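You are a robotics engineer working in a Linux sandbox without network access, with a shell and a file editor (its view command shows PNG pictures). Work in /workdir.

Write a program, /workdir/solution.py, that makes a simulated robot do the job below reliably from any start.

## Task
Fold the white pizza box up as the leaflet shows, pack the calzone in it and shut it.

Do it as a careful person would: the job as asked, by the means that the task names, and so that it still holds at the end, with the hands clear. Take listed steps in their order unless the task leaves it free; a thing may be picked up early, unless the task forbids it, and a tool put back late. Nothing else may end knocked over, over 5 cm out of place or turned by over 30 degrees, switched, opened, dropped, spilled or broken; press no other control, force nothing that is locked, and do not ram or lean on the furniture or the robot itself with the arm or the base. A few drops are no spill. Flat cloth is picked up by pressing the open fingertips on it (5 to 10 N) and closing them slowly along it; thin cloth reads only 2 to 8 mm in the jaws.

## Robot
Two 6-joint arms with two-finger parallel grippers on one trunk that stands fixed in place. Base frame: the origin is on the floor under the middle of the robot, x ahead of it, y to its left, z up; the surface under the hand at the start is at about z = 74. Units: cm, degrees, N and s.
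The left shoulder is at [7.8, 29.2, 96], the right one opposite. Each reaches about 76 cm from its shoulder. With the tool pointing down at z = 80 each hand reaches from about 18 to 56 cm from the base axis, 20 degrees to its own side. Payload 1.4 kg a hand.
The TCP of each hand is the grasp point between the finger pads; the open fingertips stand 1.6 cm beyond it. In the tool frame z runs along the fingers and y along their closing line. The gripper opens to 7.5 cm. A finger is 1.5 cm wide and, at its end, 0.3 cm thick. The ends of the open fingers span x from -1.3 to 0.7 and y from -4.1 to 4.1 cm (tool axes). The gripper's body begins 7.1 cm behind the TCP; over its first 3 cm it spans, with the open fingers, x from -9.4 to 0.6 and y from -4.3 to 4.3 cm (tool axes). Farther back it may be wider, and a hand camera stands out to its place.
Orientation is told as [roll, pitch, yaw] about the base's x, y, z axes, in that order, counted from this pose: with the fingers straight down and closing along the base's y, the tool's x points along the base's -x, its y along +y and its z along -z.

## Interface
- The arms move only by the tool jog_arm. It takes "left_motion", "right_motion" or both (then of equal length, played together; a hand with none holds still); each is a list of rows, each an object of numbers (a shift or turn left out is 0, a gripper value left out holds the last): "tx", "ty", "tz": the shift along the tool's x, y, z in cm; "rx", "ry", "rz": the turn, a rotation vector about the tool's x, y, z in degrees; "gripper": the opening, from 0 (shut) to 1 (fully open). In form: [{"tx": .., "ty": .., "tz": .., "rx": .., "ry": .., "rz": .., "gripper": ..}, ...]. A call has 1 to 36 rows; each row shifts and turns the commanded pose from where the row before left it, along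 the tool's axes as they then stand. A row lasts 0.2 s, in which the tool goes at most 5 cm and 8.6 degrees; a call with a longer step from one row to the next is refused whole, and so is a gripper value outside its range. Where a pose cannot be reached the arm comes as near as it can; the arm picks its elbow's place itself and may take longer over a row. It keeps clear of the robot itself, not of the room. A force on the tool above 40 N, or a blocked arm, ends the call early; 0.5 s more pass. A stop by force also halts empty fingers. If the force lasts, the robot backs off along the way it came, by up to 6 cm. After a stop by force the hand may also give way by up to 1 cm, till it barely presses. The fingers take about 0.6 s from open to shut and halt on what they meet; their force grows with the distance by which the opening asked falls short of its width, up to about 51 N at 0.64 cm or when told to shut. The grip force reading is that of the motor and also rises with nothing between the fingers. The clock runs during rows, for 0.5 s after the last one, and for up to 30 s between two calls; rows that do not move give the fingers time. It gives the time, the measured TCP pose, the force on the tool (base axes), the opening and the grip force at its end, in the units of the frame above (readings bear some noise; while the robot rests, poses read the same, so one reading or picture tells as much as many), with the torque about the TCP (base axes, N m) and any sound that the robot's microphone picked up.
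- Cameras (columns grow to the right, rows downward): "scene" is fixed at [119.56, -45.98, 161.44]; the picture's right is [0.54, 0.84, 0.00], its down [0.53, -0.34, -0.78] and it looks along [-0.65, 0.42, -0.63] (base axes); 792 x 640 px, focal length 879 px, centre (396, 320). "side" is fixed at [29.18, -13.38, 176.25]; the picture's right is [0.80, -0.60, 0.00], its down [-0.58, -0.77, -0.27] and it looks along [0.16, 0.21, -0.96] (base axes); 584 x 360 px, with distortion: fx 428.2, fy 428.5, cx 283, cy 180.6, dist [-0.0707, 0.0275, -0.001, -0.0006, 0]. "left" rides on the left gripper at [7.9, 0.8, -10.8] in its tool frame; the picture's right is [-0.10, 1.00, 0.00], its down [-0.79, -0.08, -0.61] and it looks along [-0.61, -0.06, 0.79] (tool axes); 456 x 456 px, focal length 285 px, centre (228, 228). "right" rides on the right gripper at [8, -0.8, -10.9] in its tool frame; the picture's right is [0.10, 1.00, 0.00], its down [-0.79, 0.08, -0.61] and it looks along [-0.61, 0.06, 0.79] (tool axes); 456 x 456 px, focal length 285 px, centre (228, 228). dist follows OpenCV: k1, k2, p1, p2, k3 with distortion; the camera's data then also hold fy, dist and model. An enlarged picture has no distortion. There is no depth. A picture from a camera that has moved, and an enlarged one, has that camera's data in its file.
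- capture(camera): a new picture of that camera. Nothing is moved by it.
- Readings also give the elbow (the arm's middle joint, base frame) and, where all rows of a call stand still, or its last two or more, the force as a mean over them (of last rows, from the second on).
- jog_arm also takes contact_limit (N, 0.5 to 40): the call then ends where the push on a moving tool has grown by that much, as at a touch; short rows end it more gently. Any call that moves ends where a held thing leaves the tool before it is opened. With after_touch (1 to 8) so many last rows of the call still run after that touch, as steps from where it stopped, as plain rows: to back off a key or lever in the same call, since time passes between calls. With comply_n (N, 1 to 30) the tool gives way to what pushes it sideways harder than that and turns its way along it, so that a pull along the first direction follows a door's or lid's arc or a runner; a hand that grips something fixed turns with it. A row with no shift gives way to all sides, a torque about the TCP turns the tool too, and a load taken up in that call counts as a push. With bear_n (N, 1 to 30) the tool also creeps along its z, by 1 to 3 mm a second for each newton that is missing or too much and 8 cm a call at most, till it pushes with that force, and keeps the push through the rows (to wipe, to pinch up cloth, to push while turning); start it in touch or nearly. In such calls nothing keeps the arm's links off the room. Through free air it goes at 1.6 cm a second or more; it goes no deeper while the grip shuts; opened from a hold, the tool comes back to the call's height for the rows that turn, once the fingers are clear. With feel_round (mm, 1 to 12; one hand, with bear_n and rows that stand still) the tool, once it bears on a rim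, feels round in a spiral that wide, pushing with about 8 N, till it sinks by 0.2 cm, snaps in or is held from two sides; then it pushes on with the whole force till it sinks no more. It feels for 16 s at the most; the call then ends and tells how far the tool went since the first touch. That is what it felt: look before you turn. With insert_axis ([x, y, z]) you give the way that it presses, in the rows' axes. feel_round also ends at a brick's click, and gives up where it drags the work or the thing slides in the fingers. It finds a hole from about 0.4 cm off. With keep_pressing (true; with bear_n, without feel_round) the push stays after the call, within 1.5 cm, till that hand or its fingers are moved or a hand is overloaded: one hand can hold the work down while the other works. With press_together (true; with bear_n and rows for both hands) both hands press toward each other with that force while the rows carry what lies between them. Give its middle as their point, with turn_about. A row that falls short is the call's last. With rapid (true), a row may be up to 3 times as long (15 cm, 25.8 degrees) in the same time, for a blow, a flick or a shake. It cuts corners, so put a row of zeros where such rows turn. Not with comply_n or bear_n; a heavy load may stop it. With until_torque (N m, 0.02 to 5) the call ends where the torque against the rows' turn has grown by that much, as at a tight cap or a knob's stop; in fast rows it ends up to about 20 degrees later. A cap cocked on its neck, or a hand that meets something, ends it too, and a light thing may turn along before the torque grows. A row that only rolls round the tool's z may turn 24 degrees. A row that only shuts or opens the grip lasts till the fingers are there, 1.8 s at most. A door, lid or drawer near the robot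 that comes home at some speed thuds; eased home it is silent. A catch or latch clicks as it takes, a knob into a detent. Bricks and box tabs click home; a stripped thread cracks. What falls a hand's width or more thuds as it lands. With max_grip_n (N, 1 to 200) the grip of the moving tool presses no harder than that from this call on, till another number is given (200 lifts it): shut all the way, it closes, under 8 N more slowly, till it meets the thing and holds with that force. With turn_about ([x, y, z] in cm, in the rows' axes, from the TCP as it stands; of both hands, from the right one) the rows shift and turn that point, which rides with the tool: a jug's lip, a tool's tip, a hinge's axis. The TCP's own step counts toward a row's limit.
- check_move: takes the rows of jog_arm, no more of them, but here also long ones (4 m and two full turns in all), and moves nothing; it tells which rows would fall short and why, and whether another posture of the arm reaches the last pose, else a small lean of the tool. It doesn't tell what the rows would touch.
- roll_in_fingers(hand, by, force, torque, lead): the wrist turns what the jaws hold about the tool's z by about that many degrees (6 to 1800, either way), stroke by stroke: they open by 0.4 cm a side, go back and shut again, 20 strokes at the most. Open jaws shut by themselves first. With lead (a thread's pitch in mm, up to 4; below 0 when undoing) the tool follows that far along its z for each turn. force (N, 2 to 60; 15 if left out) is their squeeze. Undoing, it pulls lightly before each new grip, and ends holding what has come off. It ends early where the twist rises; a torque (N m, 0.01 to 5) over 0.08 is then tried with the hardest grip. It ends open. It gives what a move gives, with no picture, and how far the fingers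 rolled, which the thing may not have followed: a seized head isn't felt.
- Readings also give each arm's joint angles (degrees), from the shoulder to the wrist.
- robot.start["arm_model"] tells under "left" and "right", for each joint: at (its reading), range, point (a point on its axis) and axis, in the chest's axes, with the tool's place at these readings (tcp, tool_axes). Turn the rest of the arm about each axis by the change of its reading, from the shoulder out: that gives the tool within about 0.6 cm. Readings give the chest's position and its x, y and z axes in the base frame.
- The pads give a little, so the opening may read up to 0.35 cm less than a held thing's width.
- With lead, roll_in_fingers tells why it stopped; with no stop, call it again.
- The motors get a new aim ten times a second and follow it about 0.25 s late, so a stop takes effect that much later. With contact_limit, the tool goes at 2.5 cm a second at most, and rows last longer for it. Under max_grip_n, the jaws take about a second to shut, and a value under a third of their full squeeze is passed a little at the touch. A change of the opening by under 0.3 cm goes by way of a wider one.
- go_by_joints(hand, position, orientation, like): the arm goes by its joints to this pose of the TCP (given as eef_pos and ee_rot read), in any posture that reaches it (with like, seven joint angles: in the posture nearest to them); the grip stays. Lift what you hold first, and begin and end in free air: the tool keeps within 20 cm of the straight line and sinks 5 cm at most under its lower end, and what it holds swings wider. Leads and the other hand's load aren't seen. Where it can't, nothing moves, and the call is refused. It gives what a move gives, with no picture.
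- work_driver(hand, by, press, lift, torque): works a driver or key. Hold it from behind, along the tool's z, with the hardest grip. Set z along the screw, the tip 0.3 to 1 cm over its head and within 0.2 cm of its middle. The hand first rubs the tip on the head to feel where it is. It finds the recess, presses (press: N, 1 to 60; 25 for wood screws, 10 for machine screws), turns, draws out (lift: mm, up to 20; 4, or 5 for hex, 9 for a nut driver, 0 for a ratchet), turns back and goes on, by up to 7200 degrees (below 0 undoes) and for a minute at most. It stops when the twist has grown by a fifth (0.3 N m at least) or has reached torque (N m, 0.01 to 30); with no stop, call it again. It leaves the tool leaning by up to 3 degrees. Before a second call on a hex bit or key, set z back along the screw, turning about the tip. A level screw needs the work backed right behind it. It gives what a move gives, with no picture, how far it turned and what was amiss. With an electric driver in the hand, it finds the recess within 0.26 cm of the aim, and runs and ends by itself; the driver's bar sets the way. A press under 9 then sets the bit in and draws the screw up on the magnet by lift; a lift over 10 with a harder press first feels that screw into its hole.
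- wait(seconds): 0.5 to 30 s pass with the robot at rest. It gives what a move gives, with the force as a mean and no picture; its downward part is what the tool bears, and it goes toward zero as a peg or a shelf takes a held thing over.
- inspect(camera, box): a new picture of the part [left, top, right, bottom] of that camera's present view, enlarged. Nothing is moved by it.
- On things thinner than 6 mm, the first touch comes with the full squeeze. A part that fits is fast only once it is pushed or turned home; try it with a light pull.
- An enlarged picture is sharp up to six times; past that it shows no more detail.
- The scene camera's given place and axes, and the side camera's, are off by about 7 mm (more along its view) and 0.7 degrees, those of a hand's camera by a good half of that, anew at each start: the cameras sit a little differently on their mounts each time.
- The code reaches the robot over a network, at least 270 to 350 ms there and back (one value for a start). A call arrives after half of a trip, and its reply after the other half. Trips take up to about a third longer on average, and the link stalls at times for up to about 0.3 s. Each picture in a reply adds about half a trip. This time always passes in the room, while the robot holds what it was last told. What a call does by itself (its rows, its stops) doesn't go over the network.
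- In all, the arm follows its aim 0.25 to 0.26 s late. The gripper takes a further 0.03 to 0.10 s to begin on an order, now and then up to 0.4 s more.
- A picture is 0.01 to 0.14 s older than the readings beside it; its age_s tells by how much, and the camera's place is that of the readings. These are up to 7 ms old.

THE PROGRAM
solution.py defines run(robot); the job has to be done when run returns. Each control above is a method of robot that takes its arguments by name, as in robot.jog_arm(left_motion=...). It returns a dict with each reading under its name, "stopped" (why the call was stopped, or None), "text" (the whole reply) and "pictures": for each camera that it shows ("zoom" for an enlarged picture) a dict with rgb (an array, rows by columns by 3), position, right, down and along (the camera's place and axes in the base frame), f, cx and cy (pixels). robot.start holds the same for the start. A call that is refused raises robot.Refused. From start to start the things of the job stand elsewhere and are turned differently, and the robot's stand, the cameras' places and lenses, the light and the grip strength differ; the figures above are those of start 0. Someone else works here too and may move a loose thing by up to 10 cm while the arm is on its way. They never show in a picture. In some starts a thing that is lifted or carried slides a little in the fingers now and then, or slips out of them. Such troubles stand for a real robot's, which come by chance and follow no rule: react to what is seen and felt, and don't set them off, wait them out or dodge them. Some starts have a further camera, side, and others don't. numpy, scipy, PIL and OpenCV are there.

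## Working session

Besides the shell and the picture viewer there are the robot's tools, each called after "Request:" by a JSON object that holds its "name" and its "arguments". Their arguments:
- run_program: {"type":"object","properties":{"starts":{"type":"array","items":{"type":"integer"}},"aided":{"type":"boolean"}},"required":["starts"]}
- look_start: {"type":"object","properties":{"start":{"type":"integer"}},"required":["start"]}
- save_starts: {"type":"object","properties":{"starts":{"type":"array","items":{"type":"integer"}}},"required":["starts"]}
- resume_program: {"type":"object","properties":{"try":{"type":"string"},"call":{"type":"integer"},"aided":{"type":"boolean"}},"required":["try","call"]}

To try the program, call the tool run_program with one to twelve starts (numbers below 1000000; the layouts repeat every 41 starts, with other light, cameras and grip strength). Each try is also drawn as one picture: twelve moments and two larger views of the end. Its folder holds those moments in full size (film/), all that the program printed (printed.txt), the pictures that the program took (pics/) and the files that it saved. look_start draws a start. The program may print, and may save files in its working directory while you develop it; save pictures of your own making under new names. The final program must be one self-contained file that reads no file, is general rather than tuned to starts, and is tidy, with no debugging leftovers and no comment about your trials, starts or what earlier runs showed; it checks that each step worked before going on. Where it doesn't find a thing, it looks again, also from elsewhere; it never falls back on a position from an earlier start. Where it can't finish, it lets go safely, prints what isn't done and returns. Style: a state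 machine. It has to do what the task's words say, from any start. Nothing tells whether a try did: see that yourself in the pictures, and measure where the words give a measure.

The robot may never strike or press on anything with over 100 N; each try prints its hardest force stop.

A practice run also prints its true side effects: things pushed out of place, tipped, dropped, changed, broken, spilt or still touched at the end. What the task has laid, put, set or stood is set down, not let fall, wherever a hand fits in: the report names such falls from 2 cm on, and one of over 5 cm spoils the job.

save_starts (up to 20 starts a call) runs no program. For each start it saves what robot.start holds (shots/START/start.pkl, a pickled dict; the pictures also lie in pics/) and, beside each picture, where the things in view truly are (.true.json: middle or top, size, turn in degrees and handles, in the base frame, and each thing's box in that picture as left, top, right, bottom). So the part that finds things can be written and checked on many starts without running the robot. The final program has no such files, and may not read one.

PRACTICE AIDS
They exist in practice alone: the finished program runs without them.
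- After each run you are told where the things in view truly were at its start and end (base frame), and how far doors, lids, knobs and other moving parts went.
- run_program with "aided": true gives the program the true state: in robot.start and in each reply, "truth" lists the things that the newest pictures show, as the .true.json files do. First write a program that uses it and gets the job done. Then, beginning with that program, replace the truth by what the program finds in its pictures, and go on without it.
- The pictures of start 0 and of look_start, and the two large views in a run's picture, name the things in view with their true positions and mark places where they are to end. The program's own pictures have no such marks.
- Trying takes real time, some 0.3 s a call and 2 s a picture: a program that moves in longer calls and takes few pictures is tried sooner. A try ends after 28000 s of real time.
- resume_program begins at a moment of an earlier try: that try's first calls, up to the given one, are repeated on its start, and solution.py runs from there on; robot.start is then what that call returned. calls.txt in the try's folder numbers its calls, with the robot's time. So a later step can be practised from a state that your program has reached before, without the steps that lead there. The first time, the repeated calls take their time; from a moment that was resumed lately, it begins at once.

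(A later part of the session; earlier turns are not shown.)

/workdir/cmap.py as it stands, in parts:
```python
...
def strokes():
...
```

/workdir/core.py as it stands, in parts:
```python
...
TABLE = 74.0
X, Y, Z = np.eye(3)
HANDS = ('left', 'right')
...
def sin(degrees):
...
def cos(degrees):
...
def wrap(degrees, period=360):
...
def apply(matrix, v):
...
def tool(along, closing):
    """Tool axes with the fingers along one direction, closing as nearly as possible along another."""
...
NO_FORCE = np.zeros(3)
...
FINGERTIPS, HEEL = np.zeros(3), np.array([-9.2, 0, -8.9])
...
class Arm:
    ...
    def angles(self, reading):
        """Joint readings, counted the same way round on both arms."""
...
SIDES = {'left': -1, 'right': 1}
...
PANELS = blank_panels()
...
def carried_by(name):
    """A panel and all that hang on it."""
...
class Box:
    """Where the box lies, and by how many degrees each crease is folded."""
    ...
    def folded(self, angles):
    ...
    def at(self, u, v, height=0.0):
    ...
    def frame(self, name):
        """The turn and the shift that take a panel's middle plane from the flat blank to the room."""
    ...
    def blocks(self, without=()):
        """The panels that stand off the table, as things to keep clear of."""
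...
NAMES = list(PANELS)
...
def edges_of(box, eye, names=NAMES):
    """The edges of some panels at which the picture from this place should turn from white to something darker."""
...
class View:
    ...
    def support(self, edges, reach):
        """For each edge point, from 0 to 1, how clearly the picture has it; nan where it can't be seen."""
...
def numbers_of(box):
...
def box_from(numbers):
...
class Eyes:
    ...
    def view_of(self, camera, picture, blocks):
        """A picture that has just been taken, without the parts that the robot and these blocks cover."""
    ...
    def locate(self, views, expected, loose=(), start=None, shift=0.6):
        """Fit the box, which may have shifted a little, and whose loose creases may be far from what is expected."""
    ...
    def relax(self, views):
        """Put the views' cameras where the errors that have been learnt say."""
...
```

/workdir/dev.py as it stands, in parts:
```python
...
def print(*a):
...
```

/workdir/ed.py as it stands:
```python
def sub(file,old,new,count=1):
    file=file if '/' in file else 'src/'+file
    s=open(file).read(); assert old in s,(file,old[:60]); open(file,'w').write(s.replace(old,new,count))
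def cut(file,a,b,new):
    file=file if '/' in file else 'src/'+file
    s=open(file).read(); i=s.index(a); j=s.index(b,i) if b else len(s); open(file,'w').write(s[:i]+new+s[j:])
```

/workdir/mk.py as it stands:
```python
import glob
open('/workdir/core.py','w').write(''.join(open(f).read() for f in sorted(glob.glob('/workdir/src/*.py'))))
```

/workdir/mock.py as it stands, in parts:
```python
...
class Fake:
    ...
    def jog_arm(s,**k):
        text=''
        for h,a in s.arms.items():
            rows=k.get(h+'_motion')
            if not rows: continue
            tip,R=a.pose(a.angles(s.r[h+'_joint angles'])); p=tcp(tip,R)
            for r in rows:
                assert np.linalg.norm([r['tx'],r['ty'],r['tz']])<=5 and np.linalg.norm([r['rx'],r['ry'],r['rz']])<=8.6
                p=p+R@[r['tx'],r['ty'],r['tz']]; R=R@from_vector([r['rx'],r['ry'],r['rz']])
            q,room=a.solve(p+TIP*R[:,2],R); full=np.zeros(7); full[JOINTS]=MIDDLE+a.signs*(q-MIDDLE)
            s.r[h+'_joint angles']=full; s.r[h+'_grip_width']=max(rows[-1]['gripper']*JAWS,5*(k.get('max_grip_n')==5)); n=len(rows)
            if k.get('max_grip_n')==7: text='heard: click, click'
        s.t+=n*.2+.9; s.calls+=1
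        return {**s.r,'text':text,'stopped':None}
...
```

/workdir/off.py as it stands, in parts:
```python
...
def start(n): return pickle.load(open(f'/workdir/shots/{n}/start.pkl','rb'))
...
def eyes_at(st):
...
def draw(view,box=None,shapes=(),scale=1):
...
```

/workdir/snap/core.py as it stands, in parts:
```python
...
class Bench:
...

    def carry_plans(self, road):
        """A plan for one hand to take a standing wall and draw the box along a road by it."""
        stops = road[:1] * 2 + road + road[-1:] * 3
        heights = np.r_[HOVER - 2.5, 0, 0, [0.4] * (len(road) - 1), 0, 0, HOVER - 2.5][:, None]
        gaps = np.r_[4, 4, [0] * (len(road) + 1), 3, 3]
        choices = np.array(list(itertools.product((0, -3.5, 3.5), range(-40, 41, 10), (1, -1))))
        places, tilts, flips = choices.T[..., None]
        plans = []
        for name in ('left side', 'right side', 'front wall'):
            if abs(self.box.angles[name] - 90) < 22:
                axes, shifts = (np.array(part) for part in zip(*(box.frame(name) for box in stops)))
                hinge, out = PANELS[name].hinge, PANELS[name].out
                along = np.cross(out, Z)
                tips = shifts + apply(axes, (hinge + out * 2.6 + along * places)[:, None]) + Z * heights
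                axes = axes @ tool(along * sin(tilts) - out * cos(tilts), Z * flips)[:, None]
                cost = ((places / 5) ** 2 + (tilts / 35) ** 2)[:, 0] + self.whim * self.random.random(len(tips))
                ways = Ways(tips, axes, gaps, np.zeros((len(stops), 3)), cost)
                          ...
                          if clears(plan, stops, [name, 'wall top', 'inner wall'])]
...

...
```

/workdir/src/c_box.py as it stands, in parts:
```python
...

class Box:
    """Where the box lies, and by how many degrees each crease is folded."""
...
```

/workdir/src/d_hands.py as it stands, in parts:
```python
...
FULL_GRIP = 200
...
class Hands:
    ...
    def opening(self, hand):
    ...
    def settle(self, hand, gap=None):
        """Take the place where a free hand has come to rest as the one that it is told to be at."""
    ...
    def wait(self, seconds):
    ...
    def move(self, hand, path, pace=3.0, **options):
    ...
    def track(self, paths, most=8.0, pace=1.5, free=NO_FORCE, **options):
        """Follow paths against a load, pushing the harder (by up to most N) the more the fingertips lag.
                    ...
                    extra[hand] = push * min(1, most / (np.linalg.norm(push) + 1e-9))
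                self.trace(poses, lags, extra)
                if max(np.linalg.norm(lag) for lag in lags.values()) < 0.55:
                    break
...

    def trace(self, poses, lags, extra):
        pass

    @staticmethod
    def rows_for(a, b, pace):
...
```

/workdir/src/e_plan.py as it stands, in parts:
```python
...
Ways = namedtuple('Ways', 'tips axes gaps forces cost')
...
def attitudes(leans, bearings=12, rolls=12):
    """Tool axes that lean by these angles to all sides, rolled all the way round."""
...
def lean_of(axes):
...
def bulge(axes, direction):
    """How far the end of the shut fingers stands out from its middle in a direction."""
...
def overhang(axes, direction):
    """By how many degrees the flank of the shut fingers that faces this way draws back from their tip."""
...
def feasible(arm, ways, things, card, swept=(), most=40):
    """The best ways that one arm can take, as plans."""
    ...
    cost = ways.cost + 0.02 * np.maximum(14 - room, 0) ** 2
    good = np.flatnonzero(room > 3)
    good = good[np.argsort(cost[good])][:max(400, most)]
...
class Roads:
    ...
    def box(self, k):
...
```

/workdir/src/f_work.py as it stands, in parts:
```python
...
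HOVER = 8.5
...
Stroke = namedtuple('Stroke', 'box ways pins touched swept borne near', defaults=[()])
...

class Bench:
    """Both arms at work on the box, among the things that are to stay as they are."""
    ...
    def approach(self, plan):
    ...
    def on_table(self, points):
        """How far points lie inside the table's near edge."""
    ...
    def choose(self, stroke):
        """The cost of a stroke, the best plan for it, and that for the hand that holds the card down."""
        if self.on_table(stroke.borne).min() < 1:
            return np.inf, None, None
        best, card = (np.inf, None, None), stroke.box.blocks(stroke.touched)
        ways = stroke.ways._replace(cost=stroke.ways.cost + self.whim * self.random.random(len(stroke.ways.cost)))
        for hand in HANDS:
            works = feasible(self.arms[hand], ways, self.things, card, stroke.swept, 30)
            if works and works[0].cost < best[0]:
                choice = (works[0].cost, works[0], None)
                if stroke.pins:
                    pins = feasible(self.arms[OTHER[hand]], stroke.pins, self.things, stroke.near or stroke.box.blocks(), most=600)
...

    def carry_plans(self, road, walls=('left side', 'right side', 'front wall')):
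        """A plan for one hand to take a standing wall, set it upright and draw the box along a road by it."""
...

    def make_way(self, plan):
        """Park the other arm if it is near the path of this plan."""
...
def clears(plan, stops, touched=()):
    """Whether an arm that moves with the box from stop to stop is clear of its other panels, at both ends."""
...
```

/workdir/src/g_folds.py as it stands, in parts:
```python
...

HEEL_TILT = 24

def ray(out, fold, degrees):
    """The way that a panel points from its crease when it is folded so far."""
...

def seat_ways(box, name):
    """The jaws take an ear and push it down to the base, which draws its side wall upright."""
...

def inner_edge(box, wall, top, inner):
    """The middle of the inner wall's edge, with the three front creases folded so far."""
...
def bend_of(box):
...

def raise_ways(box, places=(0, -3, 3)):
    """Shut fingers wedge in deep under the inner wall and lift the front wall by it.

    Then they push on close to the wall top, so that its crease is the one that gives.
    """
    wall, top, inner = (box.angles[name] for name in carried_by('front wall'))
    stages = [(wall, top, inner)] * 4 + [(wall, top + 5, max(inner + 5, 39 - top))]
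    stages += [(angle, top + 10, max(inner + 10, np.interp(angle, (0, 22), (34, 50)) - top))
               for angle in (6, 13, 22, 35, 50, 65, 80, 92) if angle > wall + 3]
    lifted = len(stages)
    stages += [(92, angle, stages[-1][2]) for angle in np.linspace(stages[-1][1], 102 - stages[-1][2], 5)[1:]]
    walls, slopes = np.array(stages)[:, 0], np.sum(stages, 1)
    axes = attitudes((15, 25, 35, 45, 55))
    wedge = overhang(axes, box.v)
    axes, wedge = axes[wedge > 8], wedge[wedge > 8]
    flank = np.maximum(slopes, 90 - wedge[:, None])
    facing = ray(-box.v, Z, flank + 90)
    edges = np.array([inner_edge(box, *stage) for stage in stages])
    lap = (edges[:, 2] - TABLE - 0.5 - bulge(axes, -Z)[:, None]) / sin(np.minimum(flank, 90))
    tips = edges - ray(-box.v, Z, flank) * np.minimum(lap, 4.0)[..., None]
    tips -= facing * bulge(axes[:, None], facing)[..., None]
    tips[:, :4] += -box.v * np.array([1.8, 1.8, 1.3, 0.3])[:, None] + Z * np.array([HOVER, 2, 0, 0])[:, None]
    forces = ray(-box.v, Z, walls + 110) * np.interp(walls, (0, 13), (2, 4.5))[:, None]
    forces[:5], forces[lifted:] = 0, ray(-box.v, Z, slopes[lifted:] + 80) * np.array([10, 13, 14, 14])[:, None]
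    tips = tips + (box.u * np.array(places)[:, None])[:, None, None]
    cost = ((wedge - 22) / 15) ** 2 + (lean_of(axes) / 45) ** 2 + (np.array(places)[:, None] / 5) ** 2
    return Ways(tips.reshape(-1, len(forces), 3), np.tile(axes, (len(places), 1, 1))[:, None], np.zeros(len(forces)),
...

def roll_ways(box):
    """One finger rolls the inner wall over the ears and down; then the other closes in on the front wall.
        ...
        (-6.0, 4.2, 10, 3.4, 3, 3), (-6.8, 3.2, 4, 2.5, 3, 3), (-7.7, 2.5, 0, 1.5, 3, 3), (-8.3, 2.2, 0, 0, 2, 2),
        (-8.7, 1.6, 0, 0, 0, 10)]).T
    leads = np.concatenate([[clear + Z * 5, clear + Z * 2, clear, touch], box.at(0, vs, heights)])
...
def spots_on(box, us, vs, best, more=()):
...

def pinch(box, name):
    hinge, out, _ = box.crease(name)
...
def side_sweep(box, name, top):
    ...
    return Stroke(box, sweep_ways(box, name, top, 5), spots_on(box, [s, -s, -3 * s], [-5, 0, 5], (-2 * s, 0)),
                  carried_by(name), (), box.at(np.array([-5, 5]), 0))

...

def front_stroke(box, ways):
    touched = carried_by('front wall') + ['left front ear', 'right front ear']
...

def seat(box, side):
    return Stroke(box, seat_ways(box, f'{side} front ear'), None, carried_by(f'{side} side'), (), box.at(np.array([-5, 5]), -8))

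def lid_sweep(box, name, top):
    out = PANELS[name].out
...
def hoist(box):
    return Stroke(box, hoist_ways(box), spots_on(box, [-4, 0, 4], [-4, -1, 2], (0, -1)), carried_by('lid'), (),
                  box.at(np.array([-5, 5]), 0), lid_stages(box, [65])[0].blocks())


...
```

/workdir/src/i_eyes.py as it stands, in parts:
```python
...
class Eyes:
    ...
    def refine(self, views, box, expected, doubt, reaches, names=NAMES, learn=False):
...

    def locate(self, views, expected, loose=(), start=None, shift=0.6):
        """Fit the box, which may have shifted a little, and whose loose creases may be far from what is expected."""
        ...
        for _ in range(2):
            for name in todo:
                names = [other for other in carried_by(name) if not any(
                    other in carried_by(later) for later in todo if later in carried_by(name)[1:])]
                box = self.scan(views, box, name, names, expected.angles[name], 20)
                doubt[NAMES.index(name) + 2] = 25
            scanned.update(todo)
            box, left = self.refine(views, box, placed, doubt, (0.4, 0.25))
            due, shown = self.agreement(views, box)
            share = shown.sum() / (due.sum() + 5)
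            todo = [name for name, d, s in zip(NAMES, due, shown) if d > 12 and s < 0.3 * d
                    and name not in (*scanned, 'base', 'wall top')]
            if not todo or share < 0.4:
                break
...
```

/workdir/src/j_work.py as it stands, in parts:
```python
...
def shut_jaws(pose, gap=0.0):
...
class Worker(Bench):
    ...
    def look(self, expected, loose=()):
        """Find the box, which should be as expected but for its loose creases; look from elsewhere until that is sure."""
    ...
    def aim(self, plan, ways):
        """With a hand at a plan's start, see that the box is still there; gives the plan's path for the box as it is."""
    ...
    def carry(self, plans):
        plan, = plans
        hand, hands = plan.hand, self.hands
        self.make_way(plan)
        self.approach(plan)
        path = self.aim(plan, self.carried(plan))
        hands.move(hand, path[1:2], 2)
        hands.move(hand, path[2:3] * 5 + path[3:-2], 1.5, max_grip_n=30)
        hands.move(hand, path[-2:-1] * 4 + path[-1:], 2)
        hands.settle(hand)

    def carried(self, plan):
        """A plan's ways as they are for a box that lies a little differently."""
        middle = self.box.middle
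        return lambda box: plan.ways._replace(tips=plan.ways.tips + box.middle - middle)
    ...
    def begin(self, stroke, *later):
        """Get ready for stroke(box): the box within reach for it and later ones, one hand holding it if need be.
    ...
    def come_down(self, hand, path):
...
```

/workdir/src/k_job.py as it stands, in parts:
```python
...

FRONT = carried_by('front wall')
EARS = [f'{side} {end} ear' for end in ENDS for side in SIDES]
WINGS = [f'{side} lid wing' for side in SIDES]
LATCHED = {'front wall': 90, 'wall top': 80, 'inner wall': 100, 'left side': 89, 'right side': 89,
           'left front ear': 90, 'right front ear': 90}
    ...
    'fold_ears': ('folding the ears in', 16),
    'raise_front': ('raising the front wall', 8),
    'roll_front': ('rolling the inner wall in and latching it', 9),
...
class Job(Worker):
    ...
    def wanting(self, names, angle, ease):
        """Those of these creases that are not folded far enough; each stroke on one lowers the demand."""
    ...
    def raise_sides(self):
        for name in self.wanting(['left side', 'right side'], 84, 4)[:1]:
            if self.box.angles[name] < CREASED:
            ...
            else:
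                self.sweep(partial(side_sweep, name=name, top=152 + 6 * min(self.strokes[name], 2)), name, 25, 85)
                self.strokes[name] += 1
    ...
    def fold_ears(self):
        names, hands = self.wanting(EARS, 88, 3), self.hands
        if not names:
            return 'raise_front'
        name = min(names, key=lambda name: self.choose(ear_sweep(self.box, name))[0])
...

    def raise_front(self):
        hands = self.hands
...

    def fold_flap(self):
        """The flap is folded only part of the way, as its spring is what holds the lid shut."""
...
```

```bash
cd /workdir; python3 - <<'E'
from ed import *
cut('g_folds.py',"def seat_ways","def inner_edge",'')
cut('g_folds.py',"def seat(box","def lid_sweep",'''def uprighting(box, name):
    return Stroke(box, carry_ways([box], name), None, carried_by(name), (), middle_of(box))


''')
cut('g_folds.py',"def raise_ways","def roll_ways",'''def raise_ways(box, places=(0, -3, 3)):
    """Shut fingers wedge in deep under the inner wall and lift the front wall by it."""
    wall, top, inner = (box.angles[name] for name in carried_by('front wall'))
    stages = [(wall, top, inner)] * 4 + [(wall, top + 5, max(inner + 5, 39 - top))]
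    stages += [(angle, top + 10, max(inner + 10, np.interp(angle, (0, 22), (34, 50)) - top))
               for angle in (6, 13, 22, 35, 50, 65, 80, 92) if angle > wall + 3]
    walls, slopes = np.array(stages)[:, 0], np.sum(stages, 1)
    axes = attitudes((15, 25, 35, 45, 55))
    wedge = overhang(axes, box.v)
    axes, wedge = axes[wedge > 8], wedge[wedge > 8]
    flank = np.maximum(slopes, 90 - wedge[:, None])
    facing = ray(-box.v, Z, flank + 90)
    edges = np.array([inner_edge(box, *stage) for stage in stages])
    lap = (edges[:, 2] - TABLE - 0.5 - bulge(axes, -Z)[:, None]) / sin(np.minimum(flank, 90))
    tips = edges - ray(-box.v, Z, flank) * np.minimum(lap, 4.0)[..., None]
    tips -= facing * bulge(axes[:, None], facing)[..., None]
    tips[:, :4] += -box.v * np.array([1.8, 1.8, 1.3, 0.3])[:, None] + Z * np.array([HOVER, 2, 0, 0])[:, None]
    forces = ray(-box.v, Z, walls + 110) * np.interp(walls, (0, 13), (2, 4.5))[:, None]
    forces[:5] = 0
    tips = tips + (box.u * np.array(places)[:, None])[:, None, None]
    cost = ((wedge - 22) / 15) ** 2 + (lean_of(axes) / 45) ** 2 + (np.array(places)[:, None] / 5) ** 2
    return Ways(tips.reshape(-1, len(forces), 3), np.tile(axes, (len(places), 1, 1))[:, None], np.zeros(len(forces)),
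                forces, cost.ravel())


''')
sub('g_folds.py','HEEL_TILT = 24','HEEL_TILT = 26')
sub('g_folds.py',"(-8.7, 1.6, 0, 0, 0, 10)]).T","(-8.7, 2.0, 0, 0, 0, 10)]).T")
cut('g_folds.py',"def front_stroke","def uprighting",'''def front_pins(box):
    return spots_on(box, [-4, 0, 4], [1, 3, 5], (0, 2))


def front_raise(box):
    touched = carried_by('front wall') + ['left front ear', 'right front ear']
    return Stroke(box, raise_ways(box), front_pins(box), touched, (), middle_of(box))


def front_roll(box):
    touched = carried_by('front wall') + ['left front ear', 'right front ear', 'left side', 'right side']
    borne = np.array([np.r_[middle_of(box), [box.at(-6 * s, -7)]] for s in (1, -1)])
    return Stroke(box, roll_ways(box), front_pins(box), touched, (), borne)


''')
sub('g_folds.py',"def pinch(box, name):",'''def middle_of(box):
    return box.at(np.array([-5, 5]), 0)


def pinch(box, name):''')
sub('g_folds.py',"box.at(np.array([-5, 5]), 0))","middle_of(box))",99)
sub('g_folds.py',"box.at(np.array([-5, 5]), 0), ","middle_of(box), ",99)
sub('g_folds.py',"box.at(np.array([-5, 5]), 0),\n","middle_of(box),\n",99)
sub('f_work.py','''        if self.on_table(stroke.borne).min() < 1:
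            return np.inf, None, None
        best, card = (np.inf, None, None), stroke.box.blocks(stroke.touched)
        ways = stroke.ways._replace(cost=stroke.ways.cost + self.whim * self.random.random(len(stroke.ways.cost)))
''','''        best, card = (np.inf, None, None), stroke.box.blocks(stroke.touched)
        borne = self.on_table(stroke.borne).min(-1) > 1
        if not borne.any():
            return best
        whims = self.whim * self.random.random(len(stroke.ways.cost))
        ways = stroke.ways._replace(cost=np.where(borne, stroke.ways.cost + whims, np.inf))
''')
sub('e_plan.py',"good = np.flatnonzero(room > 3)","good = np.flatnonzero((room > 3) & np.isfinite(cost))")
cut('f_work.py',"    def carry_plans","    def make_way",'''    def carry_plans(self, road):
        """A plan for one hand to draw the box along a road by a standing wall."""
        plans = []
        for name in ('left side', 'right side', 'front wall'):
            if abs(self.box.angles[name] - 90) < 24:
                ways = carry_ways(road, name)
                ways = ways._replace(cost=ways.cost + self.whim * self.random.random(len(ways.cost)))
                plans += [plan for hand in HANDS for plan in feasible(self.arms[hand], ways, self.things, [])
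                          if clears(plan, road[:1] * 2 + road[-1:] * 2, [name, 'wall top', 'inner wall'])]
        return sorted(plans, key=lambda plan: plan.cost)[:1]

''')
sub('f_work.py',"class Bench:",'''def carry_ways(road, name):
    """The jaws take a standing wall, set it upright and draw the box along a road by it."""
    heights = np.r_[HOVER - 2.5, 0, 0, [0.4] * (len(road) - 1), 0, 0, HOVER - 2.5][:, None]
    gaps = np.r_[4, 4, [0] * (len(road) + 1), 3, 3]
    places, tilts, flips = np.array(list(itertools.product((0, -3.5, 3.5), range(-40, 41, 10), (1, -1)))).T[..., None]
    stops = [box.folded({name: 92}) for box in road[:1] * 2 + road + road[-1:] * 3]
    axes, shifts = (np.array(part) for part in zip(*(box.frame(name) for box in stops)))
    hinge, out = PANELS[name].hinge, PANELS[name].out
    along = np.cross(out, Z)
    tips = shifts + apply(axes, (hinge + out * 2.6 + along * places)[:, None]) + Z * heights
    axes = axes @ tool(along * sin(tilts) - out * cos(tilts), Z * flips)[:, None]
    return Ways(tips, axes, gaps, np.zeros((len(stops), 3)), ((places / 5) ** 2 + (tilts / 35) ** 2)[:, 0])


class Bench:''')
cut('j_work.py',"        plan, = plans","    def carried",'''        plan, = plans
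        self.make_way(plan)
        self.approach(plan)
        self.hold_wall(plan.hand, self.aim(plan, self.carried(plan)))

    def hold_wall(self, hand, path):
        """Grip a standing wall, take it along a path and let go of it."""
        self.hands.move(hand, path[1:2], 2)
        self.hands.move(hand, path[2:3] * 5 + path[3:-2], 1.5, max_grip_n=30)
        self.hands.move(hand, path[-2:-1] * 4 + path[-1:], 2)
        self.hands.settle(hand)

''')
sub('k_job.py',"top=152 + 6 * min(self.strokes[name], 2)), name, 25, 85)","top=162 + 3 * min(self.strokes[name], 2)), name, 25, 89)")
sub('k_job.py',"    'raise_front': (","    'square_sides': ('setting the side walls upright', 8),\n    'raise_front': (")
sub('k_job.py',"""        if not names:
            return 'raise_front'""","""        if not names:
            return 'square_sides'""")
cut('k_job.py',"    def raise_front","    def fold_flap",'''    def square_sides(self):
        """A side wall that leans out holds its ear too high for the inner wall to roll over it."""
        for name in SIDE_WALLS:
            if self.box.angles[name] < 84 - 6 * self.strokes['upright', name]:
                hand, path, _ = self.begin(partial(uprighting, name=name))
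                self.hold_wall(hand, path)
                self.strokes['upright', name] += 1
                self.look(self.box.folded({name: 87}), [name])
                return 'square_sides'
        return 'raise_front'

    def raise_front(self):
        hands = self.hands
        if self.box.angles['front wall'] > 35:
            return 'roll_front'
        hand, path, _ = self.begin(front_raise, lambda box: front_roll(box.folded(RAISED)))
        self.come_down(hand, path)
        hands.move(hand, path[2:5], 1.0)
        hands.track({hand: path[5:]})
        hands.wait(10)
        end = path[-1]._replace(force=NO_FORCE)
        hands.move(hand, [end._replace(tip=end.tip + Z * up - self.box.v * out) for up, out in ((1.5, 1), (3, 4), (3, 8))], 1.5)
        hands.settle(hand)
        self.look(self.box.folded(RAISED), ['front wall', 'inner wall'])
        return 'raise_front'

    def roll_front(self):
        """Roll the inner wall in, squeeze the double wall flat, and press on its top until the tabs click home."""
        hands = self.hands
        if self.box.angles['front wall'] > 82 and bend_of(self.box) > 165:
            return 'fold_flap'
        hand, path, _ = self.begin(front_roll)
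        wall, clicks = path[-1], hands.clicks
        self.come_down(hand, path)
        hands.move(hand, path[2:4], 1.0)
        hands.track({hand: path[4:6]}, 6)
        hands.track({hand: path[6:-2]}, 8, free=self.box.v, max_grip_n=25)
        hands.move(hand, path[-2:-1] * 6, max_grip_n=30)
        for down in (12, 19, 25, 30):
            if hands.opening(hand) < 1.5 and hands.clicks < clicks + 2:
                pressing = wall._replace(force=-Z * down, spot=HEEL)
                hands.move(hand, [shut_jaws(pressing, 1.3)] * 6)
                hands.move(hand, [pressing] * 6, max_grip_n=15)
        loose = wall._replace(gap=hands.opening(hand) + 2, force=NO_FORCE, tip=wall.tip + Z)
        hands.move(hand, [loose] * 4 + [loose._replace(tip=wall.tip + Z * HOVER)], max_grip_n=FULL_GRIP)
        hands.settle(hand)
        self.look(self.box.folded(LATCHED if hands.clicks > clicks else SPRUNG), ['front wall', 'inner wall'])
        return 'roll_front' if bend_of(self.box) > 165 else 'square_sides'

''')
sub('k_job.py',"LATCHED = {","""SIDE_WALLS = [f'{side} side' for side in SIDES]
RAISED = {'front wall': 50, 'wall top': 6, 'inner wall': 32}
SPRUNG = {'front wall': 53, 'wall top': 30, 'inner wall': 65}
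LATCHED = {""")
sub('k_job.py',"self.wanting(['left side', 'right side'], 84, 4)","self.wanting(SIDE_WALLS, 86, 4)")
sub('d_hands.py',"                self.trace(poses, lags, extra)\n","")
cut('d_hands.py',"    def trace","    @staticmethod","")
sub('./mock.py',"if k.get('max_grip_n')==7","if k.get('max_grip_n')==15")
E
python3 mk.py; grep -n "middle_of" src/g_folds.py | head -20; for d in runs/074_*; do echo $d; grep -n "BAD" $d/log.txt | cut -c1-200; done
```

```text
144:def middle_of(box):
156:                  carried_by(name), (), middle_of(box))
163:    return Stroke(box, ear_ways(box, name), pins, carried_by(side), (), middle_of(box))
172:    return Stroke(box, raise_ways(box), front_pins(box), touched, (), middle_of(box))
177:    borne = np.array([np.r_[middle_of(box), [box.at(-6 * s, -7)]] for s in (1, -1)])
182:    return Stroke(box, carry_ways([box], name), None, carried_by(name), (), middle_of(box))
265:                  middle_of(box), lid_stages(box, [65])[0].blocks())
269:    return Stroke(box, push_ways(box), tuck_ways(box), carried_by('lid'), (), middle_of(box),
runs/074_start42
31:   look 4v Els-12 BAD box(37.8 14.9 54.9) ls=14
runs/074_start46
35:   look 4v Eiw+4 Elfe+5 Elbe+13 BAD box(34.0 7.6 50.4) ls=88 lfe=-13 lbe=-13
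99:   look 7v Efw+43 Eiw+15 Ers-10 Erfe+4 Erbe+4 BAD box(34.0 5.1 38.0) fw=55 iw=72 ls=88 lfe=90 rs=83 rfe=89
runs/074_start52
62:   look 4v Elbe+14 BAD box(46.5 16.4 49.3) ls=88 lfe=-13 lbe=-13
runs/074_start63
70:   look 7v err(0.3 -0.1 -0.3) Efw+43 Eiw+82 BAD box(35.7 -10.0 -28.6) fw=51 wt=3 iw=41 ls=76
runs/074_start82
40:   look 4v Erfe+11 Erbe+12 BAD box(30.0 15.4 67.2) rs=87 rfe=-11 rbe=-11
63:   aim 3v err(1.9 1.7 3.4) Ers-4 BAD tilt20 l c3.9 z(0.0 -0.4 -0.9)
79:   look 7v err(0.4 -0.1 -0.3) Efw+14 Eiw+30 BAD box(31.8 0.6 -5.1) fw=44 iw=48
runs/074_start94
61:   look 5v Erbe+17 BAD box(26.7 14.8 51.6) rs=88 rfe=-16 rbe=-16
99:   look 7v Efw+10 Eiw+44 BAD box(41.6 -8.9 0.0) fw=58 wt=14 iw=22 ls=68 rs=72
104:   look 7v Efw+17 Eiw+45 BAD box(41.6 -8.8 0.1) fw=75 wt=31 iw=23 ls=75 rs=77
106:   aim 1v err(0.3 0.2 0.5) Efw+16 BAD l c0.5 z(0.3 0.0 -0.9) d(0.2 0.2 0.0)
110:   look 7v Elfe+26 BAD box(41.5 -10.0 0.9) fw=59 wt=35 iw=72 ls=83 rs=88 rfe=90
129:   look 5v Eiw-5 Erfe-16 BAD box(41.8 -10.1 0.7) fw=21 wt=41 iw=65 rfe=91
```

```bash
cd /workdir; grep -n "^def \|^class " tools.py; grep -ln "views.pkl" *.py; ls runs/074_start63/pics | head -8; cat runs/074_start63/pics/004*.json | head -c 600
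```

```text
3:def montage(files, out, cols=3, scale=1.0, labels=None):
13:def truth(s):
18:def project(cam,P):
28:def topview(cam,z=74.2,x0=-10,x1=100,y0=-50,y1=70,s=5):
33:def loadpic(f):
35:def boxview(cam,B,u0=-17,u1=17,v0=-24,v1=18,s=30,z=0.3,grid=True):
000_left.json
000_left.png
000_right.json
000_right.png
000_scene.json
000_scene.png
000_side.json
000_side.png
{"position": [64.29, -100.06, 149.8], "right": [0.969, 0.247, 0.0], "down": [0.1331, -0.5223, -0.8423], "along": [-0.208, 0.8162, -0.539], "f": 879.2, "cx": 396.0, "cy": 320.0, "age_s": 0.074}
```

```bash
cd /workdir; cat > replay.py <<'E'
"""Re-run the perception on the views that a run saved."""
from off import *
import json, glob, sys
from PIL import Image
def records(file):
    with open(file,'rb') as f:
        while True:
            try: yield pickle.load(f)
            except EOFError: return
def picture(folder,t):
    for n in (t['pic']+3,t['pic']+2,t['pic']+4):
        fs=glob.glob(f"{folder}/pics/{n:03d}_{t['camera'] if t['camera'] in HANDS else 'zoom'}.png")
        if fs: return {**json.load(open(fs[0][:-3]+'json')),'rgb':np.array(Image.open(fs[0]).convert('RGB'))}
def load(folder,r,offset=None):
    st=pickle.load(open(folder+'/start.pkl','rb')); e=eyes_at(st); e.errors={k:v.copy() for k,v in r['errors'].items()}; e.relax([]); views=[]
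    for t in r['taken']:
        e.hands.reply=t['reply']; name=t['camera'] if t['camera'] in HANDS else 'zoom'
        f=f"{folder}/pics/{t['pic']+offset:03d}_{name}"
        views.append(e.view_of(t['camera'],{**json.load(open(f+'.json')),'rgb':np.array(Image.open(f+'.png').convert('RGB'))},t['blocks']))
    return e,views
def offset_of(folder):
    rs=[t for r in records(folder+'/views.pkl') for t in r['taken']]
    have={f.split('/')[-1][:-4] for f in glob.glob(folder+'/pics/*.png')}
    return max(range(0,900),key=lambda o:sum(f"{t['pic']+o:03d}_{t['camera'] if t['camera'] in HANDS else 'zoom'}" in have for t in rs))
def short(k): return ''.join(w[0] for w in k.split())
def errs(box,r):
    d=numbers_of(box)-r['true']; d[:3]-=r['gauge']; d[2]=wrap(d[2]); e=dict(zip(NAMES[1:],d[3:])); e['inner wall']+=e.pop('wall top')
    return d[:3],e
def line(box,r):
    d,e=errs(box,r); return (f'{d}' if np.abs(d[:2]).max()>.5 or abs(d[2])>1.5 else '')+''.join(f' {short(k)}{v:+.0f}' for k,v in e.items() if abs(v)>4.5)
E
cat > t1.py <<'E'
from replay import *
folder=glob.glob('runs/074_start63')[0]; o=offset_of(folder); print(o)
r=[r for r in records(folder+'/views.pkl') if r['kind']=='look' and 'front wall' in r['loose']][0]
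e,views=load(folder,r,o); t=r['true'].copy(); t[:3]+=r['gauge']; T=box_from(t)
fit=e.locate(views,box_from(r['expected']),r['loose']); print(line(fit.box,r),fit.unsure,[v.camera for v in views])
ims=[cv2.resize(draw(v,Box(fit.box.middle,fit.box.yaw,T.angles),scale=1),(456,456 if v.camera in HANDS else 370)) for v in views]
ims=[np.pad(i,((0,456-len(i)),(0,0),(0,0))) for i in ims]+[np.zeros((456,456,3),np.uint8)]
cv2.imwrite('/tmp/a.png',np.vstack([np.hstack(ims[:4]),np.hstack(ims[4:8])]))
E
python3 t1.py
```

```text
35Traceback (most recent call last):
  File "/workdir/t1.py", line 4, in <module>
    e,views=load(folder,r,o); t=r['true'].copy(); t[:3]+=r['gauge']; T=box_from(t)
            ~~~~^^^^^^^^^^^^
  File "/workdir/replay.py", line 19, in load
    views.append(e.view_of(t['camera'],{**json.load(open(f+'.json')),'rgb':np.array(Image.open(f+'.png').convert('RGB'))},t['blocks']))
                                                    ~~~~^^^^^^^^^^^
FileNotFoundError: [Errno 2] No such file or directory: 'runs/074_start63/pics/143_left.json'
```

View /tmp/a.png

```text
The path /tmp/a.png does not exist. Please provide a valid path.
```

```bash
cd /workdir; ls runs/074_start63/pics | grep png | tr '\n' ' ' | cut -c1-700; ls runs/074_start63/pics | wc -l; python3 - <<'E'
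from replay import *
print([(t['pic'],t['camera']) for r in records('runs/074_start63/views.pkl') for t in r['taken']][:40])
E
```

```text
000_left.png 000_right.png 000_scene.png 000_side.png 002_left.png 003_right.png 004_zoom.png 005_zoom.png 008_left.png 009_right.png 012_left.png 014_left.png 017_left.png 019_left.png 022_left.png 025_left.png 027_left.png 030_left.png 032_right.png 035_right.png 038_right.png 040_right.png 043_right.png 045_right.png 052_right.png 054_right.png 057_right.png 063_left.png 064_right.png 065_zoom.png 066_zoom.png 069_right.png 076_left.png 077_right.png 078_zoom.png 079_zoom.png 083_left.png 090_left.png 091_right.png 092_zoom.png 093_zoom.png 097_left.png 103_left.png 104_right.png 105_zoom.png 106_zoom.png 108_left.png 115_left.png 116_right.png 117_zoom.png 118_zoom.png 120_left.png 125_r
368
[(1, 'left'), (2, 'right'), (3, 'scene'), (4, 'side'), (5, 'left'), (6, 'right'), (7, 'left'), (8, 'left'), (9, 'left'), (10, 'left'), (11, 'left'), (12, 'left'), (13, 'left'), (14, 'left'), (15, 'right'), (16, 'right'), (17, 'right'), (18, 'right'), (19, 'right'), (20, 'right'), (21, 'right'), (22, 'right'), (23, 'right'), (24, 'left'), (25, 'right'), (26, 'scene'), (27, 'side'), (28, 'right'), (29, 'left'), (30, 'right'), (31, 'scene'), (32, 'side'), (33, 'left'), (34, 'left'), (35, 'right'), (36, 'scene'), (37, 'side'), (38, 'left'), (39, 'left'), (40, 'right')]
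```

```bash
cd /workdir; python3 - <<'E'
from ed import *
cut('./replay.py',"def picture","def short",'''def files(folder): return sorted((f[:-4] for f in glob.glob(folder+'/pics/*.png') if '/000_' not in f),key=lambda f:int(f.split('/')[-1].split('_')[0]))
def load(folder,r,offset=0):
    st=pickle.load(open(folder+'/start.pkl','rb')); e=eyes_at(st); e.errors={k:v.copy() for k,v in r['errors'].items()}; e.relax([]); views=[]; fs=files(folder)
    for t in r['taken']:
        e.hands.reply=t['reply']; f=fs[t['pic']-1+offset]
        assert f.endswith(t['camera'] if t['camera'] in HANDS else 'zoom')
        views.append(e.view_of(t['camera'],{**json.load(open(f+'.json')),'rgb':np.array(Image.open(f+'.png').convert('RGB'))},t['blocks']))
    return e,views
def offset_of(folder):
    rs=[t for r in records(folder+'/views.pkl') for t in r['taken']]; fs=files(folder)
    return max(range(0,len(fs)-rs[-1]['pic']+1),key=lambda o:sum(fs[t['pic']-1+o].endswith(t['camera'] if t['camera'] in HANDS else 'zoom') for t in rs))
''')
E
python3 t1.py
```

```text
0
 fw+43 iw+83 ['inner wall'] ['left', 'right', 'scene', 'side', 'left', 'left', 'left']
```

View /tmp/a.png

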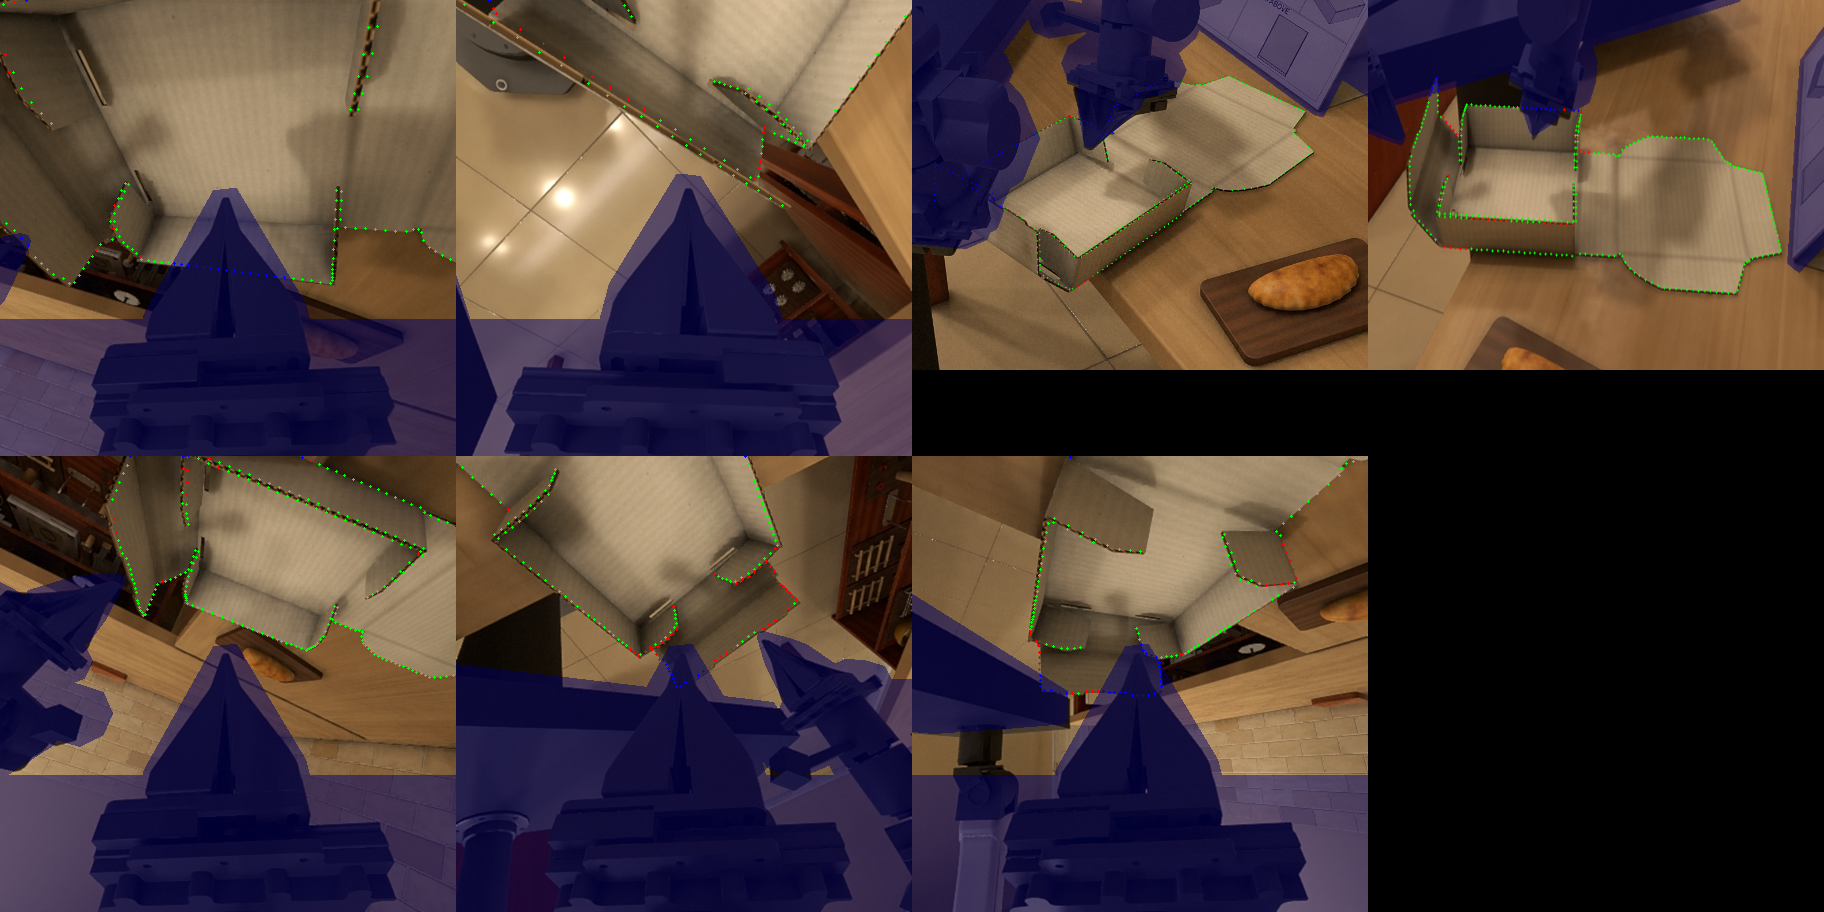

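```bash
cd /workdir; python3 - <<'E'
from ed import *
cut('i_eyes.py',"    @staticmethod\n    def scan","    def locate",'''    @staticmethod
    def scan(views, box, name, expected):
        """The box with one crease, or all three of the front, at the angles that the pictures bear out best."""
        if name == 'front wall':
            trials = [front_folded(box, wall, slope - wall) for wall in range(0, 95, 6) for slope in range(0, 280, 7)
                      if -4 < slope - wall < min(185, 100 + wall)]
        else:
            trials = [box.folded({name: angle}) for angle in np.arange(-21, 137, 3.5)]

        def merit(trial):
            score = -2 * np.log1p((numbers_of(trial) - numbers_of(expected))[3:] ** 2 / 20 ** 2).sum()
            for view in views:
                edges = edges_of(trial, view.position, carried_by(name))
                score += np.nansum(edges.weights * (view.support(edges, 0.3 if name == 'front wall' else 0.2) - 0.4))
            return score

        return max(trials, key=merit)

''')
cut('i_eyes.py',"            for name in todo:\n","            box, left = self.refine(views, box, placed",'''            for name in todo:
                box = self.scan(views, box, name, expected)
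                scanned.update(FRONT[::2] if name == 'front wall' else [name])
            doubt[3:][np.isin(NAMES[1:], list(scanned))] = 25
            placed = placed.folded({'wall top': box.angles['wall top']})
''')
sub('i_eyes.py',"""            todo = [name for name, d, s in zip(NAMES, due, shown) if d > 12 and s < 0.3 * d
                    and name not in (*scanned, 'base', 'wall top')]
""","""            todo = [name for name, d, s in zip(NAMES, due, shown) if d > 12 and s < 0.3 * d
                    and name not in (*scanned, 'base', 'wall top')]
""")
sub('c_box.py',"class Box:","""FRONT = carried_by('front wall')


class Box:""")
open('src/c_box.py','a').write('''

def front_folded(box, wall, bend):
    """The box with its front wall at one angle, and the inner wall bent from that by another."""
    top = np.interp(bend, (0, 60, 120, 180), (0, 8, 35, 80))
    return box.folded({'front wall': wall, 'wall top': top, 'inner wall': bend - top})
''')
sub('k_job.py',"FRONT = carried_by('front wall')\n","")
sub('k_job.py',"['front wall', 'inner wall'])","['front wall'])",9)
for f in('g_folds.py',): sub(f,"carried_by('front wall')","FRONT",99)
E
python3 mk.py
cat > t2.py <<'E'
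from replay import *
for folder in sys.argv[2:]:
  o=offset_of(folder)
  for r in records(folder+'/views.pkl'):
    if r['kind']!='look' or r['true'] is None: continue
    if sys.argv[1]!='all' and not any(sys.argv[1] in l for l in r['loose']): continue
    e,views=load(folder,r,o); X=box_from(r['expected']); loose=[l for l in r['loose'] if l!='inner wall' or 'front wall' not in r['loose']]
    if 'front wall' in loose and X.angles['wall top']==32: X=X.folded(RAISED)
    out=''
    for n in range(2+len(e.fixed),len(views)+1):
        t=time.process_time(); fit=e.locate(views[:n],X,loose); out+=f" | {n}v{line(fit.box,r)} {[short(u) for u in fit.unsure] or ''} {time.process_time()-t:.0f}s"
        if not fit.unsure: break
    if sys.argv[1]!='all' or line(fit.box,r) or fit.unsure: print(folder[-6:],r['call'],[short(l) for l in loose],r['true'][3:6].round(),out,flush=True)
E
python3 t2.py 'front wall' runs/074_start{46,52,63,82,94}
```

```text
tart46 454 ['fw'] [51.  4. 36.]  | 4v ['iw'] 1s | 5v ['iw'] 1s | 6v ['iw'] 1s | 7v ['iw'] 2s
tart46 520 ['fw'] [55.  5. 72.]  | 4v rs-11 ['iw'] 1s | 5v rs-12 ['iw'] 1s | 6v ls-5 rs-11 ['iw'] 1s | 7v ['iw'] 2s
tart46 587 ['fw'] [25.  5. 81.]  | 4v ['iw'] 1s | 5v ['iw'] 1s | 6v ['iw'] 1s | 7v ['iw'] 2s
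tart46 656 ['fw'] [24.  5. 86.]  | 4v ['iw'] 1s | 5v ['iw'] 1s | 6v ['iw'] 1s | 7v ['iw'] 2s
tart46 722 ['fw'] [21.  6. 93.]  | 4v ['iw'] 1s | 5v ['iw'] 1s | 6v ['iw'] 1s | 7v ['iw'] 2s
tart46 786 ['fw'] [13.  7. 75.]  | 4v ['iw'] 1s | 5v ['iw'] 1s | 6v ['iw'] 1s | 7v ['iw'] 2s
tart46 843 ['fw'] [13.  7. 77.]  | 4v ['iw'] 1s | 5v ['iw'] 1s | 6v ['iw'] 1s | 7v ['iw'] 2s
tart52 561 ['fw'] [59.  1. 27.]  | 4v ls+5 ['fw', 'iw'] 1s | 5v ls+5 ['iw'] 1s | 6v ['iw'] 2s | 7v ['iw'] 2s
tart52 616 ['fw'] [50. 12. 93.]  | 4v ls-7 ['fw', 'iw'] 1s | 5v ls-7 ['iw'] 1s | 6v ls-7 ['iw'] 1s | 7v ['iw'] 2s
tart52 706 ['fw'] [56. 12. 93.]  | 4v ls-13 lfe+6 rs-7 ['fw', 'iw'] 1s | 5v lfe+6 ['iw', 'lfe'] 1s | 6v ['iw', 'lfe'] 2s | 7v ['iw', 'lfe'] 2s
tart52 773 ['fw'] [14.  8. 73.]  | 4v ['iw'] 1s | 5v ['iw'] 1s | 6v ['iw'] 2s | 7v ['iw'] 2s
tart52 840 ['fw'] [28. 12. 92.]  | 4v rfe-11 ['iw'] 1s | 5v ['iw'] 1s | 6v rfe-10 ['iw'] 1s | 7v rfe-10 ['iw'] 2s
tart63 353 ['fw'] [51.  3. 41.]  | 4v ['iw'] 1s | 5v ['iw'] 1s | 6v ['iw'] 1s | 7v ['iw'] 2s
tart63 413 ['fw'] [54. 34. 72.]  | 4v ls-7 ['fw', 'iw'] 1s | 5v ['fw', 'iw'] 1s | 6v ls-5 ['fw', 'iw'] 2s | 7v ['fw', 'iw'] 2s
tart63 471 ['fw'] [53. 34. 72.]  | 4v rfe-6 ['fw', 'iw', 'rfe'] 1s | 5v rfe-7 ['fw', 'iw', 'rfe'] 1s | 6v rfe-6 ['fw', 'iw', 'rfe'] 2s | 7v rbe+5 ['fw', 'iw'] 2s
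tart63 548 ['fw'] [53. 34. 72.]  | 4v ['iw'] 1s | 5v ['iw'] 1s | 6v ['fw', 'iw'] 1s | 7v ['fw', 'iw'] 2s
tart63 613 ['fw'] [53. 34. 72.]  | 4v ['iw'] 1s | 5v ['iw'] 1s | 6v ['iw'] 1s | 7v ['iw'] 2s
tart63 678 ['fw'] [53. 34. 72.]  | 4v ['iw'] 1s | 5v ['iw'] 1s | 6v ['iw'] 2s | 7v ['iw'] 2s
tart63 755 ['fw'] [53. 34. 72.]  | 4v ['fw', 'iw'] 1s | 5v ['iw'] 1s | 6v ['iw'] 2s | 7v ['iw'] 2s
tart82 426 ['fw'] [44.  1. 48.]  | 4v iw-6 ['fw', 'iw'] 1s | 5v iw-6 ['fw', 'iw'] 1s | 6v iw-6 ['fw', 'iw'] 1s | 7v iw-5 ['fw', 'iw'] 2s
tart82 480 ['fw'] [52. 34. 72.]  | 4v lfe-8 ['fw', 'iw', 'lfe'] 1s | 5v[ 0.54 -0.1  -0.26] rs-5 ['fw', 'iw'] 1s | 6v[ 0.59 -0.12 -0.12] ['fw', 'iw'] 1s | 7v[ 0.56 -0.14 -0.17] ['fw', 'iw'] 2s
tart82 544 ['fw'] [52. 34. 72.]  | 4v ['fw', 'iw'] 1s | 5v ['fw', 'iw'] 1s | 6v ['fw', 'iw'] 1s | 7v[ 0.5  -0.17 -0.05] ['fw', 'iw'] 2s
tart82 606 ['fw'] [52. 34. 72.]  | 4v[ 0.52 -0.06  0.  ] ['fw', 'iw'] 1s | 5v[ 0.54 -0.06  0.01] ['fw', 'iw'] 1s | 6v[ 0.63 -0.05  0.16] ['iw'] 1s | 7v[ 0.6  -0.1   0.13] ['iw'] 2s
tart82 670 ['fw'] [52. 34. 72.]  | 4v[ 0.53 -0.12  0.07] ['fw', 'iw'] 1s | 5v[ 0.56 -0.14  0.11] ['fw', 'iw'] 1s | 6v[ 0.6  -0.14  0.2 ] ['fw', 'iw'] 2s | 7v[ 0.62 -0.16  0.24] ['fw', 'iw'] 2s
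tart82 733 ['fw'] [52. 34. 72.]  | 4v ['fw', 'iw'] 1s | 5v[ 0.53 -0.03  0.17] rfe-5 ['fw', 'iw'] 1s | 6v[ 0.53 -0.07  0.16] ['iw'] 1s | 7v[ 0.55 -0.12  0.22] ['iw'] 2s
tart82 796 ['fw'] [52. 34. 72.]  | 4v ['fw', 'iw'] 1s | 5v ['fw', 'iw'] 1s | 6v[ 0.58 -0.06  0.13] ['iw'] 1s | 7v[ 0.54 -0.09  0.07] ['fw', 'iw'] 2s
tart94 563 ['fw'] [58. 14. 22.]  | 4v ['fw', 'iw'] 1s | 5v ['fw', 'iw'] 1s | 6v ['fw', 'iw'] 1s | 7v ['fw', 'iw'] 1s
tart94 626 ['fw'] [75. 31. 23.]  | 4v ['iw'] 1s | 5v ['iw'] 1s | 6v ['iw'] 1s | 7v ['iw'] 2s
tart94 689 ['fw'] [59. 35. 72.]  | 4v ['fw', 'iw'] 1s | 5v ls+14 lfe-10 ['fw', 'iw', 'lfe'] 1s | 6v ['iw', 'lfe'] 1s | 7v ['iw', 'lfe'] 2s
tart94 755 ['fw'] [22. 41. 62.]  | 4v ['iw'] 1s | 5v ['iw'] 1s | 6v ['iw'] 1s | 7v ['iw'] 1s
tart94 822 ['fw'] [22. 41. 65.]  | 4v ['iw'] 1s | 5v ['iw'] 1s | 6v ['iw'] 1s | 7v ['iw'] 1s
tart94 884 ['fw'] [14. 32. 50.]  | 4v iw-5 rfe+17 ['iw'] 1s | 5v iw-5 ['iw'] 1s | 6v iw-5 ['iw'] 2s | 7v iw-5 ['iw'] 2s
```

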